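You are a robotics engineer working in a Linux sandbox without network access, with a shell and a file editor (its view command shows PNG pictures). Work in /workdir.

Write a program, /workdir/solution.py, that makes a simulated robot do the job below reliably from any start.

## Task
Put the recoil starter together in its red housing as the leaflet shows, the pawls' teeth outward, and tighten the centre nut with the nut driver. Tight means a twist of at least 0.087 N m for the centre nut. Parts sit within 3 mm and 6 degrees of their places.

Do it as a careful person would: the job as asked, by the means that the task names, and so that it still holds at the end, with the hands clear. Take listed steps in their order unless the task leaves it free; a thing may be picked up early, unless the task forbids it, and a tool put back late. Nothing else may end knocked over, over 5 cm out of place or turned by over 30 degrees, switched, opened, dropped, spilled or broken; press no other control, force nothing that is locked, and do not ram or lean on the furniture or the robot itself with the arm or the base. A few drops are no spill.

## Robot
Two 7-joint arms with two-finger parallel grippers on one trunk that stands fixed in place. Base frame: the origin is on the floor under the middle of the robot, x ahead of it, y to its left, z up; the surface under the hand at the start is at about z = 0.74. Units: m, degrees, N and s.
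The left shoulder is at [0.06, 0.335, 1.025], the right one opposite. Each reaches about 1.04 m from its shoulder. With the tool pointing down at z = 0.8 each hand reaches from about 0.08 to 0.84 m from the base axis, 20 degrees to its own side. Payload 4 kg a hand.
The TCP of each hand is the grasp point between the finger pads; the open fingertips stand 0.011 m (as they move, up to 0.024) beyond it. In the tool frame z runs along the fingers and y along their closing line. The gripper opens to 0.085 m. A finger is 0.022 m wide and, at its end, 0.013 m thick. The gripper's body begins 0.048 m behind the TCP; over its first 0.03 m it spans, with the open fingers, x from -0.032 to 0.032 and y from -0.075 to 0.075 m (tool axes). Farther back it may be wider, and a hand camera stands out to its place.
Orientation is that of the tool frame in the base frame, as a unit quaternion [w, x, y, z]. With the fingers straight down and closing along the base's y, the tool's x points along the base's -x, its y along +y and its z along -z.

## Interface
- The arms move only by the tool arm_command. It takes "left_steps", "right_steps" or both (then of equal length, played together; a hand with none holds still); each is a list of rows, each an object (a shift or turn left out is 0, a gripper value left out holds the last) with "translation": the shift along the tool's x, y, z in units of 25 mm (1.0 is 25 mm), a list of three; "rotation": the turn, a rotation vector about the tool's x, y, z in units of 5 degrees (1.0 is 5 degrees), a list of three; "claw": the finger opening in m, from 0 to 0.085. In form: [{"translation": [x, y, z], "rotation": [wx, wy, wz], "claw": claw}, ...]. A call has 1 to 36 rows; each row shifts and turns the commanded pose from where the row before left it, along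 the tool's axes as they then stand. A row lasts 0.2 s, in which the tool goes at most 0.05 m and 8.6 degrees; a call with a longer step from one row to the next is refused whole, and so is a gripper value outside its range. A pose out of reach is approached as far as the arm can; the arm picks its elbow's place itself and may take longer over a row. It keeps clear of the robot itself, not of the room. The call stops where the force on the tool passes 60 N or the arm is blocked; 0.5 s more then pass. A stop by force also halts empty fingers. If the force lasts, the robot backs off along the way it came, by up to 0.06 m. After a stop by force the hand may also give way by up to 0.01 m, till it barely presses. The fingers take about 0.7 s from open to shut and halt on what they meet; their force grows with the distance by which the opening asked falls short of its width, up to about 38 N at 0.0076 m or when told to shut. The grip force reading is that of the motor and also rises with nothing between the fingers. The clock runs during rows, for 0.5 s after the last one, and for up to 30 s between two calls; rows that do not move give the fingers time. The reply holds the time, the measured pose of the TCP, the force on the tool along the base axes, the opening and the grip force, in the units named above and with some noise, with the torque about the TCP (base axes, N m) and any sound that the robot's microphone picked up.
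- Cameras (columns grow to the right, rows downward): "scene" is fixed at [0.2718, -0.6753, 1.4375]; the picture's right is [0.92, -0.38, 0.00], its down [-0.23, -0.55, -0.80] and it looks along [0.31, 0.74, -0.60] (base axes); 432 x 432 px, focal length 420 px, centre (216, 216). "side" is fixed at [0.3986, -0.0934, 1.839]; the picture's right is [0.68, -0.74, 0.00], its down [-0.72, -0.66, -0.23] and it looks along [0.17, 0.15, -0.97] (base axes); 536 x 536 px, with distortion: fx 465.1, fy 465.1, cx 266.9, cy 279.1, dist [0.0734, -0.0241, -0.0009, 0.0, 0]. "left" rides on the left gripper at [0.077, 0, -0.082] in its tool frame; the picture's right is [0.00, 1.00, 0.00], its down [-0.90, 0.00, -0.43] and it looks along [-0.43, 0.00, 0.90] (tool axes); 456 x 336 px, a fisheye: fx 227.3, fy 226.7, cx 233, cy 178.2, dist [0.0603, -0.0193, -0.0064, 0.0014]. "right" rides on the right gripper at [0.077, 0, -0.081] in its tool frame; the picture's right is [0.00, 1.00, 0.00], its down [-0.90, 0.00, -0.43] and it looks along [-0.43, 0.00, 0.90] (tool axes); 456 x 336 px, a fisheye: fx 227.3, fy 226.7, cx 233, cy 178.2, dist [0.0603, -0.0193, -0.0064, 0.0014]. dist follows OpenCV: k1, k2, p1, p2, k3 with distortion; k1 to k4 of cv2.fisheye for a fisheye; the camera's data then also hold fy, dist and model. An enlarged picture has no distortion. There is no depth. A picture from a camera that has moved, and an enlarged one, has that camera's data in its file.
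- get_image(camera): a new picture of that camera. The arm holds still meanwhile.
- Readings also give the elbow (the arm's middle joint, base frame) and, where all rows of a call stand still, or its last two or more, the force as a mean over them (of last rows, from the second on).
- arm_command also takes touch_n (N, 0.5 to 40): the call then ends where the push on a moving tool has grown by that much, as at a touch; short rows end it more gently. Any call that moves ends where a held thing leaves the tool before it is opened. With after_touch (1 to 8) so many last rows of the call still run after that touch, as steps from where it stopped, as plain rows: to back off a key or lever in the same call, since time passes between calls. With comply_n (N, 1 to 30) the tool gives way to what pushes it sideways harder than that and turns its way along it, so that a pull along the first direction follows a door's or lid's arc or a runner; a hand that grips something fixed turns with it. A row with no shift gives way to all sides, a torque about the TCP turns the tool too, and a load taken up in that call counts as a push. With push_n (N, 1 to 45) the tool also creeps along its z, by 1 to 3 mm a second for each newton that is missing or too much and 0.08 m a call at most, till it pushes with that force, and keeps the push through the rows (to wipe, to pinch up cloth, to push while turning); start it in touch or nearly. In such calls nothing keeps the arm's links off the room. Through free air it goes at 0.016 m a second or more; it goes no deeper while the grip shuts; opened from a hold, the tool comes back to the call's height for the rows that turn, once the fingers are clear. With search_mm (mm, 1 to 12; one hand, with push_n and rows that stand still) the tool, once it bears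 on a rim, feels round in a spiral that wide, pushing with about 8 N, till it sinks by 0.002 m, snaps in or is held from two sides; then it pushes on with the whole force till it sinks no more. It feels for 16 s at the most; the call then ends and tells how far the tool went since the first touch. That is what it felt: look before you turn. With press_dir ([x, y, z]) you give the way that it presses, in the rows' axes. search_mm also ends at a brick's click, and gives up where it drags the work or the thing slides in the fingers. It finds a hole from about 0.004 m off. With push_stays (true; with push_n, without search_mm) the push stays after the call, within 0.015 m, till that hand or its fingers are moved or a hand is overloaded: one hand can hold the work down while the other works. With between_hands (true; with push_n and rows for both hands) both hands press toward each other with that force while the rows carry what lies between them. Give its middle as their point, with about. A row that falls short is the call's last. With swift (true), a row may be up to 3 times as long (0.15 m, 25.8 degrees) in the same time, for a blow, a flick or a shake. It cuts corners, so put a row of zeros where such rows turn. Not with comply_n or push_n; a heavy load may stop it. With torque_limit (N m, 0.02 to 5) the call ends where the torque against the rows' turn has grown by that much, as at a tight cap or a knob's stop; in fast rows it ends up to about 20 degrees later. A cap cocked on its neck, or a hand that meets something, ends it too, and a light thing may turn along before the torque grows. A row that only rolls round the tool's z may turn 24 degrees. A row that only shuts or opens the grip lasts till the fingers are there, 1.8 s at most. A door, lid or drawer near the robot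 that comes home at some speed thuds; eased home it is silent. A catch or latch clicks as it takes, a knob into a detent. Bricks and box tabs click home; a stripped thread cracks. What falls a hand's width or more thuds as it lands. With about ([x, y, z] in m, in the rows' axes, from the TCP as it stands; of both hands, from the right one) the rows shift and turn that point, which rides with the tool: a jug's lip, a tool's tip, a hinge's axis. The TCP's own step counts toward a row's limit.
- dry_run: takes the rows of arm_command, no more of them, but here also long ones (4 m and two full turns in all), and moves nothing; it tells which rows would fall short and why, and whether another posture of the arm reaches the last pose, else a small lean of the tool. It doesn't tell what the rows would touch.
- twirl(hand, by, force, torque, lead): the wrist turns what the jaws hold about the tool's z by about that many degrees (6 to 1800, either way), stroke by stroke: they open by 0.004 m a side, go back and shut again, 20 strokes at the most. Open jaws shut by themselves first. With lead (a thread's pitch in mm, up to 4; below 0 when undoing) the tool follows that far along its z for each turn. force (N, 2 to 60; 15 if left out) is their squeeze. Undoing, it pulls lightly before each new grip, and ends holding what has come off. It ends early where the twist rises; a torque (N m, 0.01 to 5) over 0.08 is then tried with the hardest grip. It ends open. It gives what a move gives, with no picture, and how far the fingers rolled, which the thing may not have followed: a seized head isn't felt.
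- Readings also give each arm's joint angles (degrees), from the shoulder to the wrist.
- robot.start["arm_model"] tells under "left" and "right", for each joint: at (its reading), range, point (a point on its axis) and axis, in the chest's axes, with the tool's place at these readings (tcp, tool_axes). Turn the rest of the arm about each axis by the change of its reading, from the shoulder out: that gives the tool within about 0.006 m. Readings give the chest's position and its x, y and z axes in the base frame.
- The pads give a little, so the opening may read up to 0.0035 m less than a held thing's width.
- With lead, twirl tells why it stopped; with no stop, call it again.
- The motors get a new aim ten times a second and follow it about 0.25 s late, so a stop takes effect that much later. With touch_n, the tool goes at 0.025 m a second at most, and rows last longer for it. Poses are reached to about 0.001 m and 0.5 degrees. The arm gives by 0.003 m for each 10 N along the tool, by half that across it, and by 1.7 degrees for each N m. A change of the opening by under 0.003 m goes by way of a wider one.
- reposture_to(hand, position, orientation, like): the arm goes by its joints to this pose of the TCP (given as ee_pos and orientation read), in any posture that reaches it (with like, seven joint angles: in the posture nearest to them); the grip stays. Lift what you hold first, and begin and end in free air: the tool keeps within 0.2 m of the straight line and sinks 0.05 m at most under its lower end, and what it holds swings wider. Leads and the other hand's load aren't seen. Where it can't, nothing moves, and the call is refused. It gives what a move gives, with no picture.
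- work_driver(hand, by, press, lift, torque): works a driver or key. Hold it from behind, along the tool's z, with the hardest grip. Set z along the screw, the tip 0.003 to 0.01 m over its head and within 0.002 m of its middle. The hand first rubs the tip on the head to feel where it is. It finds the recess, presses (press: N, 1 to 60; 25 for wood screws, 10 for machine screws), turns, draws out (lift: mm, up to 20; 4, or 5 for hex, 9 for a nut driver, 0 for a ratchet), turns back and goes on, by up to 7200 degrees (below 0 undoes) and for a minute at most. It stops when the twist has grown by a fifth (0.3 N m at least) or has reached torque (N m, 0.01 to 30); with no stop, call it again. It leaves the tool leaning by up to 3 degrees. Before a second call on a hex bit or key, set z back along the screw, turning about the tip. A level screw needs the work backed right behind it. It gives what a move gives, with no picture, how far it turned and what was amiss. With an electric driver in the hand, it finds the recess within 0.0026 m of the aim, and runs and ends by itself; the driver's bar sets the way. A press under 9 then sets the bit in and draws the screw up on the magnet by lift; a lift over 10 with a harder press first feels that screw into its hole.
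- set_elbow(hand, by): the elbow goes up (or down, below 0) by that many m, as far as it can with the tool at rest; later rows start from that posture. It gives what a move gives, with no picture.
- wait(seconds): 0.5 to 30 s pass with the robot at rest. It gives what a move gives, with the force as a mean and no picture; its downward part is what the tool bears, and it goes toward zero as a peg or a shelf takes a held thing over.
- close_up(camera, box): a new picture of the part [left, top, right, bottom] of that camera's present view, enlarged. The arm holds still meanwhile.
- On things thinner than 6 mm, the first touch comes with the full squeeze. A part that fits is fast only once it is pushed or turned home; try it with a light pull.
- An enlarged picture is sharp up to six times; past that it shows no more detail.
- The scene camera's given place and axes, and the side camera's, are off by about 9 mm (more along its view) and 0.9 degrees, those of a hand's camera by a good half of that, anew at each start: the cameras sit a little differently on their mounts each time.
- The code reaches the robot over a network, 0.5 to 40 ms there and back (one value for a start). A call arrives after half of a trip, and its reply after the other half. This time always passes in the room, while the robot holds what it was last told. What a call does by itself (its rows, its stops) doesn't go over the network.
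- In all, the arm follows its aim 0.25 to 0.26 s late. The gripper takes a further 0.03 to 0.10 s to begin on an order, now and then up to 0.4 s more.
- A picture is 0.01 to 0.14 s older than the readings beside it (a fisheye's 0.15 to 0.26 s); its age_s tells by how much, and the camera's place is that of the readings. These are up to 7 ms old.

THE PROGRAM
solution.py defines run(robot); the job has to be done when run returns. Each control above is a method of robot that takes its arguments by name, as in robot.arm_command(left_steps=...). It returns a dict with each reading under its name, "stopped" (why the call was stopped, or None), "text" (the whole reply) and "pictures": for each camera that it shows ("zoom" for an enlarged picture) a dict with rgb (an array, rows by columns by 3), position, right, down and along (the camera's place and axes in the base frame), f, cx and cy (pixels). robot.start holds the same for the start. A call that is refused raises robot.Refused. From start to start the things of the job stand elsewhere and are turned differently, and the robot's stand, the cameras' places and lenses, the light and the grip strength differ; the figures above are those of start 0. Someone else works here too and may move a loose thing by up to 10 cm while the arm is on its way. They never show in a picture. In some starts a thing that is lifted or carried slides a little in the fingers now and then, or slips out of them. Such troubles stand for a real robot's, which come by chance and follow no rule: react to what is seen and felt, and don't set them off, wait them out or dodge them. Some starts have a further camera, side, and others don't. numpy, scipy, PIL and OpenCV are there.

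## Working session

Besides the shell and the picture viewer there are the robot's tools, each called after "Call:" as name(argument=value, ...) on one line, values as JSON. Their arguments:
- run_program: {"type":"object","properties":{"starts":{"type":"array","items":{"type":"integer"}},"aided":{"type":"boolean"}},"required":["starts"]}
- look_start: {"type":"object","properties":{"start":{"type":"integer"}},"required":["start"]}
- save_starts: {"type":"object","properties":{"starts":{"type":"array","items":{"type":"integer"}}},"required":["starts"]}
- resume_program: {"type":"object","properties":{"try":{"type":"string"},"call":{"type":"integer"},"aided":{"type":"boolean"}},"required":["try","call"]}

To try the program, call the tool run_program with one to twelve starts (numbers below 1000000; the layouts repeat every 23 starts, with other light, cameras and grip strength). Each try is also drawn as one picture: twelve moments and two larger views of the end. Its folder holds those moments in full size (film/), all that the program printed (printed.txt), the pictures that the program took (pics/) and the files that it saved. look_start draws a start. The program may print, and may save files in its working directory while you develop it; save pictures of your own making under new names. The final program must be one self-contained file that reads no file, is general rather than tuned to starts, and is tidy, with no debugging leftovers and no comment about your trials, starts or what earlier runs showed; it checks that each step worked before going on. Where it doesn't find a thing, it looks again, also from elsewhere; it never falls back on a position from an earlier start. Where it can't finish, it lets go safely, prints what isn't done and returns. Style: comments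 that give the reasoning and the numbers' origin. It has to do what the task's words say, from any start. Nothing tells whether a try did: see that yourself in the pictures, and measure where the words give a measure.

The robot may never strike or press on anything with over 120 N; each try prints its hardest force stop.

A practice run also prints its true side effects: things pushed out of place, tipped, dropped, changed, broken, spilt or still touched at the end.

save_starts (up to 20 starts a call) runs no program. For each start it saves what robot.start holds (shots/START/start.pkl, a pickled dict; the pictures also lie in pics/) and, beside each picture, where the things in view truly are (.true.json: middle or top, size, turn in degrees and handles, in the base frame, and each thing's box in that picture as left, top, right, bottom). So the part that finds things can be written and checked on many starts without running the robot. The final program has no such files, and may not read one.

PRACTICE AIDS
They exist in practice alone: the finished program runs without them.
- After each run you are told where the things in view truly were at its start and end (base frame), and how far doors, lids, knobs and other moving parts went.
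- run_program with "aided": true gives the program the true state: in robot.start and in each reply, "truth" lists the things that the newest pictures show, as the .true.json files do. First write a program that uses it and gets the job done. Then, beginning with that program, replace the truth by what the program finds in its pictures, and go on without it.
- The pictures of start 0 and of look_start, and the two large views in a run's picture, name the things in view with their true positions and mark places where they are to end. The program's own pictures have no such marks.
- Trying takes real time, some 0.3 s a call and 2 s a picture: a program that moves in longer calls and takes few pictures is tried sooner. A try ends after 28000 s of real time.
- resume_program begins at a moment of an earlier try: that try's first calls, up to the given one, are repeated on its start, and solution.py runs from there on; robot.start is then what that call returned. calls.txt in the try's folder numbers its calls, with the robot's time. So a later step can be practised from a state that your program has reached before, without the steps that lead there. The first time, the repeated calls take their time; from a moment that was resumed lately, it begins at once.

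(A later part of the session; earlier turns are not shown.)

```bash
cd /workdir && wc -l src/*.py dev/harness.py
```

```text
   104 src/a_head.py
   281 src/b_shapes.py
   250 src/c_view.py
   242 src/d_hand.py
   171 src/e_bench.py
   146 src/f_plan.py
   473 src/g_job.py
   257 src/h_driver.py
    67 dev/harness.py
  1991 total
```

```bash
cd /workdir && cat src/a_head.py src/b_shapes.py
```

```text
"""Assembles the recoil starter as its leaflet shows and tightens the centre nut.

1. Both hand cameras are calibrated on the housing's vent slots, which also places the housing.
2. The table is surveyed, and whatever lies in the housing is taken out.
3. In the leaflet's order each part is measured, stood upright if need be, picked up, measured again in
   the fingers, fitted by touch and then looked at in its seat.
4. The nut is run down finger-tight. One hand then takes the nut driver by its neck and tightens the nut
   stroke by stroke, while the other hand's camera watches the socket. The driver goes back where it lay.

Lengths are in metres and angles in degrees; poses are 4 x 4 matrices in the base frame. The sizes of the
parts and of the gripper were measured in calibrated close-ups.
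"""
import functools
import itertools
import math

import cv2
import numpy as np
from scipy.optimize import least_squares
from scipy.spatial import cKDTree
from scipy.spatial.transform import Rotation

MM = 0.001
X, Y, Z = np.eye(3)
DOWN = np.diag([-1.0, 1.0, -1.0])     # fingers down, closing along y, camera on the robot's side


class Trouble(Exception):
    """A step has failed in a way that a fresh look and another try may mend."""


class GiveUp(Exception):
    """The job cannot be finished."""


# ---------------------------------------------------------------------------------------------- geometry

def unit(v):
    return v / (np.linalg.norm(v, axis=-1, keepdims=True) + 1e-12)


def turn(axis, degrees):
    return Rotation.from_rotvec(unit(np.asarray(axis, float)) * math.radians(degrees)).as_matrix()


def swing(a, b):
    """The shortest rotation that takes direction a to direction b."""
    axis = np.cross(a, b)
    if np.linalg.norm(axis) < 1e-9:
        axis = np.cross(a, X if abs(a[0]) < 0.9 else Y)
    return turn(axis, angle(a, b))


def angle(a, b):
    return math.degrees(math.atan2(np.linalg.norm(np.cross(a, b)), np.dot(a, b)))


def heading(v):
    return math.degrees(math.atan2(v[1], v[0]))


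def wrap(degrees, period=360.0):
    return (degrees + period / 2) % period - period / 2


def rotvec(R):
    return Rotation.from_matrix(R).as_rotvec(degrees=True)


def frame(R=np.eye(3), p=(0, 0, 0)):
    T = np.eye(4)
    T[:3, :3], T[:3, 3] = R, p
    return T


def level(p, yaw=0.0):
    return frame(turn(Z, yaw), p)


def inv(T):
    return frame(T[:3, :3].T, -T[:3, :3].T @ T[:3, 3])


def apply(T, points):
    return np.asarray(points) @ T[:3, :3].T + T[:3, 3]


def shifted(T, by):
    return frame(T[:3, :3], T[:3, 3] + by)


def turned(T, R, about):
    return frame(R @ T[:3, :3], about + R @ (T[:3, 3] - about))


def blend(A, B, s):
    R = Rotation.from_rotvec(s * rotvec(B[:3, :3] @ A[:3, :3].T), degrees=True).as_matrix()
    return frame(R @ A[:3, :3], A[:3, 3] + s * (B[:3, 3] - A[:3, 3]))


def flat_distance(a, b):
    return math.hypot(a[0] - b[0], a[1] - b[1])


# ------------------------------------------------------------------------------------------------ shapes
# Shapes are given in millimetres, with the origin under their middle and z up as assembled.

class Lathe:
    """A body of revolution about z, from (z, radius) pairs and the radius of its bore."""

    def __init__(self, profile, bore=0.0):
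        self.z, self.r = np.array(profile, float).T * MM
        self.bore = bore * MM

    def distance(self, P):
        rho, z = np.hypot(P[..., 0], P[..., 1]), P[..., 2]
        d = np.maximum(rho - np.interp(z, self.z, self.r), np.maximum(self.z[0] - z, z - self.z[-1]))
        return np.maximum(d, self.bore - rho) if self.bore else d

    def outline(self, eye, spacing):
        """Points and directions of the two lines along which a ray from the eye grazes the side."""
        n = max(2, round((self.z[-1] - self.z[0]) / spacing))
        z = self.z[0] + (np.arange(n) + 0.5) / n * (self.z[-1] - self.z[0])
        r = np.interp(z, self.z, self.r)
        slope = (np.interp(z + 0.1 * MM, self.z, self.r) - r) / (0.1 * MM)
        cosine = (r + slope * (eye[2] - z)) / (math.hypot(eye[0], eye[1]) + 1e-9)
        z, r, slope, cosine = (np.tile(v[np.abs(cosine) < 0.95], 2) for v in (z, r, slope, cosine))
        a = math.atan2(eye[1], eye[0]) + np.arccos(cosine) * np.repeat([1, -1], len(z) // 2)
        return (np.c_[r * np.cos(a), r * np.sin(a), z],
                unit(np.c_[slope * np.cos(a), slope * np.sin(a), np.ones(len(z))]))

    def skin(self):
        heights = np.linspace(self.z[0], self.z[-1], 2 + int((self.z[-1] - self.z[0]) / (4 * MM)))
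        rings = [(np.interp(z, self.z, self.r), z) for z in heights]
        if self.bore:
            rings.append((self.bore, self.z[-1]))
        return np.vstack([sample(ring(r / MM, z / MM), 3 * MM)[0] for r, z in rings])


class Prism:
    """An upright prism on a convex polygon whose corners run anticlockwise."""

    def __init__(self, polygon, bottom, top):
        self.polygon, self.bottom, self.top = np.array(polygon, float), bottom, top
        side = np.roll(self.polygon, -1, 0) - self.polygon
        self.normals = unit(np.c_[side[:, 1], -side[:, 0]])
        self.offsets = (self.normals * self.polygon).sum(1) * MM

    def distance(self, P):
        side = (P[..., :2] @ self.normals.T - self.offsets).max(-1)
        return np.maximum(side, np.maximum(self.bottom * MM - P[..., 2], P[..., 2] - self.top * MM))

    def edges(self):
        return ([loop(self.polygon, self.bottom), loop(self.polygon, self.top)]
                + [[(x, y, self.bottom), (x, y, self.top)] for x, y in self.polygon])

    def corners(self):
        return np.vstack([loop(self.polygon, self.bottom)[1:], loop(self.polygon, self.top)[1:]]) * MM

    def skin(self):
        return np.vstack([self.corners()] + [sample(edge, 3 * MM)[0] for edge in self.edges()])


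def rectangle(length, width, x=0.0, y=0.0, yaw=0.0):
    corners = np.array([(-1, -1), (1, -1), (1, 1), (-1, 1)]) * (length / 2, width / 2) + (x, y)
    return corners @ turn(Z, yaw)[:2, :2].T


def regular(radius, sides):
    a = np.arange(sides) * 2 * math.pi / sides
    return radius * np.c_[np.cos(a), np.sin(a)]


def loop(polygon, z):
    return np.array([(x, y, z) for x, y in [*polygon, polygon[0]]], float)


def ring(radius, z):
    return loop(regular(radius, 72), z)


def sample(line, spacing):
    """Evenly spaced points on a polyline, and its direction at each."""
    line = np.array(line, float) * MM
    step = np.diff(line, axis=0)
    ends = np.r_[0, np.cumsum(np.linalg.norm(step, axis=1))]
    n = max(round(ends[-1] / spacing), 12 if len(line) > 12 else 1)
    s = (np.arange(n) + 0.5) / n * ends[-1]
    i = np.searchsorted(ends, s) - 1
    return line[i] + unit(step[i]) * (s - ends[i])[:, None], unit(step[i])


class Rest:
    """A way in which a part can lie.

    down is the part's own direction that then points down, and period the yaw after which it looks the same
    (0 if it is round). A part that lies wrongly is next turned onto another side; it may be let go short of
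    that by some degrees, as it topples the rest of the way."""

    def __init__(self, down, period=0, onto=None, short=0):
        self.down, self.period, self.onto, self.short = unit(np.array(down, float)), period, onto, short

    def rotations(self, step):
        return [turn(Z, yaw) @ swing(self.down, -Z) for yaw in np.arange(0, max(self.period, 1), step)]


class Pinch:
    """A direction in which the fingers can close on a part, and the part's width that way.

    patch lies midway between the two faces that the pads meet, and ledge is the height of any wider portion
    under the pads. A rough pinch will do to move a part, but not to fit it."""

    def __init__(self, axis, width, xs, ys, zs, ledge=0, rough=False):
        self.axis, self.width, self.ledge, self.rough = axis, width * MM, ledge * MM, rough
        self.patch = np.array(list(itertools.product(xs, ys, zs)), float) * MM


def diameters(width, bottom, top, angles=range(0, 180, 10), **options):
    return [Pinch(turn(Z, a) @ X, width, [0], [0], np.linspace(bottom, top, 8), **options) for a in angles]


class Shape:
    """A rigid body: solids for hiding and collisions, and the edges that show in a picture."""

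    def __init__(self, name, solids, edges, spacing, rests=(Rest(-Z),), pinches=()):
        self.name, self.solids, self.spacing, self.rests, self.pinches = name, solids, spacing * MM, rests, pinches
        self.points, self.directions = map(np.vstack, zip(*(sample(e, self.spacing) for e in edges)))
        self.skin = np.vstack([solid.skin() for solid in solids])
        self.middle = (self.skin.min(0) + self.skin.max(0)) / 2
        self.radius = np.linalg.norm(self.skin - self.middle, axis=1).max()
        self.height = self.skin[:, 2].max()

    def distance(self, P):
        """Roughly the distance of points from the body, negative inside it."""
        return np.min([solid.distance(P) for solid in self.solids], axis=0)

    def hides(self, P, eye, steps):
        """Whether the body stands between points and the eye, all in its own frame."""
        path = P[:, None] + unit(eye - P)[:, None] * steps[:, None]
        return (self.distance(path) < -0.1 * MM).any(1)

    def seen(self, T, eye, blockers=()):
        """The edge points and their directions that an eye sees with the body at T."""
        own_eye = apply(inv(T), eye)
        parts = [(self.points, self.directions)]
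        parts += [s.outline(own_eye, self.spacing) for s in self.solids if isinstance(s, Lathe)]
        P, D = map(np.vstack, zip(*parts))
        keep = ~self.hides(P, own_eye, np.geomspace(0.4 * MM, 2 * self.radius, 14))
        P, D = apply(T, P[keep]), D[keep] @ T[:3, :3].T
        for shape, pose in blockers:
            keep = ~shape.hides(apply(inv(pose), P), apply(inv(pose), eye), np.arange(2, 90, 2) * MM)
            P, D = P[keep], D[keep]
        return P, D

    def centre(self, T):
        return apply(T, self.middle)

    def lowest(self, T):
        return apply(T, self.skin)[:, 2].min()

    def resting(self, R, point, floor):
        """The pose with rotation R that has its middle over a point and stands on a floor."""
        T = frame(R, np.asarray(point) - R @ self.middle)
        return shifted(T, Z * (floor - self.lowest(T)))


def tube(name, radius, bore, height, spacing, coils=(), **options):
    circles = [(radius, 0), (radius, height), (bore, 0), (bore, height)] + [(radius, z) for z in coils]
    return Shape(name, [Lathe([(0, radius), (height, radius)], bore)], [ring(*c) for c in circles], spacing, **options)


# The sizes are those of the edges as they show; the edges are bevelled by about 0.3 mm.
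CASSETTE = tube('spring cassette', 29, 7.7, 12, 3, pinches=diameters(58, 6, 12))
BLUE_WASHER = tube('blue washer', 16.9, 7.7, 4.9, 2, pinches=diameters(33.8, 1.5, 4.9))
STEEL_WASHER = tube('steel washer', 10.7, 3.35, 1.9, 1.5, pinches=diameters(21.4, 0, 1.9))
SPRING = tube('friction spring', 10.1, 8, 12, 1.5, coils=[6], rests=[Rest(-Z), Rest(Y, 180, onto=-Z, short=25)],
              pinches=[*diameters(20.2, 2, 10), Pinch(Z, 12, [-8, 0, 8], [-4, 0, 4], [6], rough=True)])
PLATE = Shape('guide plate', [Lathe([(0, 33.7), (2.3, 33.7)], 3.5), Lathe([(2.3, 13.7), (12, 13.7)], 3.5)],
              [ring(33.7, 0), ring(33.7, 2.3), ring(13.7, 2.3), ring(13.7, 12), ring(3.5, 12)], 3,
              pinches=diameters(27.4, 5.5, 12, ledge=2.3))

NUT_BODY = Prism(regular(5.6, 6), 0, 4.7)       # M6: 10 mm across the flats, corners on x
NUT = Shape('centre nut', [NUT_BODY], NUT_BODY.edges() + [ring(3.45, 0), ring(3.45, 4.7)], 0.9,
            rests=[Rest(-Z, 60), Rest(Y, 180, onto=-Z, short=30)],
            pinches=[*diameters(9.8, 0, 4.7, (30, 90, 150)), *diameters(11.2, 0, 4.7, rough=True),
                     Pinch(Z, 4.7, [-3, 3], [-3, 0, 3], [2.35], rough=True)])

POCKET_X, POCKET_DEPTH = 27, 5.5                # the pockets lie on the reel's x axis
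REEL_BLOCK = Prism(rectangle(79.8, 47.6), 16, 29.8)
REEL = Shape('rope reel', [Lathe([(0, 69.8), (16, 69.8)], 7.7), REEL_BLOCK],
             [ring(69.8, 0), ring(69.8, 16), ring(7.7, 29.8), *REEL_BLOCK.edges(),
              *(loop(rectangle(11.6, 25.5, x), 29.8) for x in (POCKET_X, -POCKET_X))], 3, rests=[Rest(-Z, 180)],
             pinches=[Pinch(Y, 47.6, [-8, 0, 8], [0], [20, 24, 28], ledge=16)])

# The pawl is a bar along y, rounded at -y. Its tooth points along x and is flush with the bar's top.
# It stays upright only if it is set down squarely, but topples safely onto its broad back.
PAWL_BAR = Prism([(4.8, 11.9), (-4.8, 11.9), (-4.8, -9.4), (-4.1, -11.2), (-2.3, -11.9), (2.3, -11.9), (4.1, -11.2),
                  (4.8, -9.4)], 0, 14.9)
PAWL_TOOTH = Prism([(4, 11.9), (4, -2.7), (4.8, -2.7), (14.7, 11.9)], 6.8, 14.9)
PAWL = Shape('pawl', [PAWL_BAR, PAWL_TOOTH],
             [loop(PAWL_BAR.polygon, 0), loop([*PAWL_BAR.polygon[1:], *PAWL_TOOTH.polygon[2:]], 14.9),
              [(4.8, 11.9, 0), (4.8, 11.9, 6.8), (14.7, 11.9, 6.8), (4.8, -2.7, 6.8)],
              [(14.7, 11.9, 6.8), (14.7, 11.9, 14.9)], [(-4.8, 11.9, 0), (-4.8, 11.9, 14.9)]], 1.5,
             rests=[Rest(-Z, 360), Rest(-X, 360, onto=-Z, short=6), Rest(Z, 360, onto=-X, short=25),
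                    Rest(Y, 360, onto=-X, short=30), Rest(-Y, 360, onto=-X, short=30),
                    Rest((0.91, -0.41, 0), 360, onto=Y, short=28), Rest((0.57, 0, -0.82), 360, onto=-Z, short=0)],
             pinches=[Pinch(Y, 23.8, [-2, 0, 2], [0], range(1, 15)),
                      Pinch(Z, 14.9, [-4, 0, 4], range(-10, 11, 2), [7.45], rough=True),
                      Pinch(X, 9.6, [0], [-9, -7.5, -6], range(2, 15, 2), rough=True),
                      *(Pinch(turn(Z, -a) @ X, 19.5 * math.cos(math.radians(a)), [-4.8, 14.7], [11.9], range(8, 15),
                              rough=True) for a in (4, 14, 22))])        # from the corner to the tooth's tip

# The driver's origin is the mouth of its socket; z runs to the end of the handle, which is 34 mm wide and
# 30 mm high as it lies. It rests on the socket and the handle, so its axis rises by 2.5 degrees.
DRIVER = Shape('nut driver', [Lathe([(0, 7.3), (22.5, 7.3), (28.5, 3.1), (125.5, 3.1)]),
                              Lathe([(125.5, 8), (127.5, 11.5), (132.5, 13.2), (146.5, 12.3), (160.5, 15), (175.5, 16.5),
                                     (215.5, 16.8), (222.5, 16), (227.5, 13), (230.5, 7)])],
               [ring(7.3, 0), ring(8, 125.5), ring(9, 230)], 2.5, rests=[Rest((1, 0, -0.04), 360)])

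# Heights on the housing count from the table top, and one ear points along -x.
FLOOR, POST_TOP, STUD_TOP = 16, 72, 96
SLOT_RADIUS, SLOT_HEIGHT = 56 * MM, 16 * MM   # 18 dark slots, the first at 10 degrees
BOARD = Prism(rectangle(199, 229), 0, 12)
EARS = [Prism(rectangle(17, 18, 90, 0, a), 12, 42) for a in (60, 180, 300)]
HOUSING = Shape('housing', [BOARD, *EARS, Lathe([(12, 82), (FLOOR, 82)]), Lathe([(FLOOR, 82), (42, 82)], 79.5),
                            Lathe([(FLOOR, 7), (70, 7), (POST_TOP, 5.4)]), Lathe([(POST_TOP, 3), (STUD_TOP, 3)])],
                [*(edge for solid in (BOARD, *EARS) for edge in solid.edges()),
                 *(loop(rectangle(27.5, 5, 56, 0, a), FLOOR) for a in range(10, 360, 20)),
                 *(ring(*circle) for circle in ((82, 12), (82, 42), (79.5, 42), (79.5, FLOOR), (7, FLOOR), (7, 70)))], 4)
SCREWS = np.vstack([loop(rectangle(177, 206), 12)[1:], loop(regular(93, 6)[1::2], 42)[1:]]) * MM

# The holder is a board with two ribs along y, on which the washers lie, and a peg.
HOLDER_BOARD = Prism(rectangle(200, 180), 0, 16)
HOLDER_RIBS = [Prism(rectangle(8, 36, -60, 50), 16, 24), Prism(rectangle(8, 36, 0, 50), 16, 24),
               Prism(regular(6, 8) + (60, 50), 16, 24)]
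HOLDER = Shape('holder', [HOLDER_BOARD, *HOLDER_RIBS],
               HOLDER_BOARD.edges() + [loop(rib.polygon, z) for rib in HOLDER_RIBS for z in (16, 24)], 4,
               rests=[Rest(-Z, 360)])

# The leaflet is an A3 sheet that rises along x from its lower edge, which is the y axis.
LEAFLET_SLOPE = 60
LEAFLET_SHEET = Prism(rectangle(297, 420, 148.5), -150, 0)
LEAFLET = Shape('leaflet', [LEAFLET_SHEET], [[(60, -210, 0), (0, -210, 0), (0, 210, 0), (60, 210, 0)]], 5)


def tip_length(opening):
    """How far the fingertips stand beyond the TCP; they swing on an arc as they open."""
    return float(np.interp(opening, [0, 0.022, 0.034, 0.045, 0.058, 0.07, 0.085],
                           [0.0241, 0.024, 0.023, 0.0217, 0.0191, 0.0161, 0.0108]))


def gripper_boxes(width, play=0.0):
    """The gripper as boxes in the tool frame (rows of x0, x1, y0, y1, z0, z1), the eight of the fingers first.

    They take in the room that each finger needs to open by play."""
    y, out, tip = width / 2 / MM, (width / 2 + play) / MM, tip_length(width) / MM
    finger = [(-11, 11, y, out + 7.5, tip - 5, tip), (-11, 11, y, out + 13.5, tip - 42, tip - 5),
              (-19, 19, y, out + 33, tip - 62, tip - 42), (-20, 20, y, 76, -95, tip - 58)]
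    mirrored = [(x0, x1, -y1, -y0, z0, z1) for x0, x1, y0, y1, z0, z1 in finger]
    body = [(-32, 32, -45, 45, -100, -46.5), (-46, 46, -46, 46, -330, -100), (-63, -38, -18, 18, -122, -83),
            (40, 100, -17, 17, -125, -81), (40, 82, -52, 52, -172, -140)]
    return np.array(finger + mirrored + body) * MM


class Fingers:
    """The two fingers at some opening, as something that hides edges from the hand's camera."""

    def __init__(self, opening):
        self.boxes = gripper_boxes(opening)[[0, 1, 2, 4, 5, 6]] + np.tile([-0.7 * MM, 0.7 * MM], 3)

    def distance(self, P):
        return box_distance(P, self.boxes)

    hides = Shape.hides


def box_corners(boxes):
    return boxes[:, list(itertools.product((0, 1), (2, 3), (4, 5)))].reshape(-1, 3)


def box_distance(P, boxes):
    beyond = np.maximum(boxes[:, 0::2] - P[..., None, :], P[..., None, :] - boxes[:, 1::2])
    return (np.linalg.norm(np.maximum(beyond, 0), axis=-1) + np.minimum(beyond.max(-1), 0)).min(-1)
```

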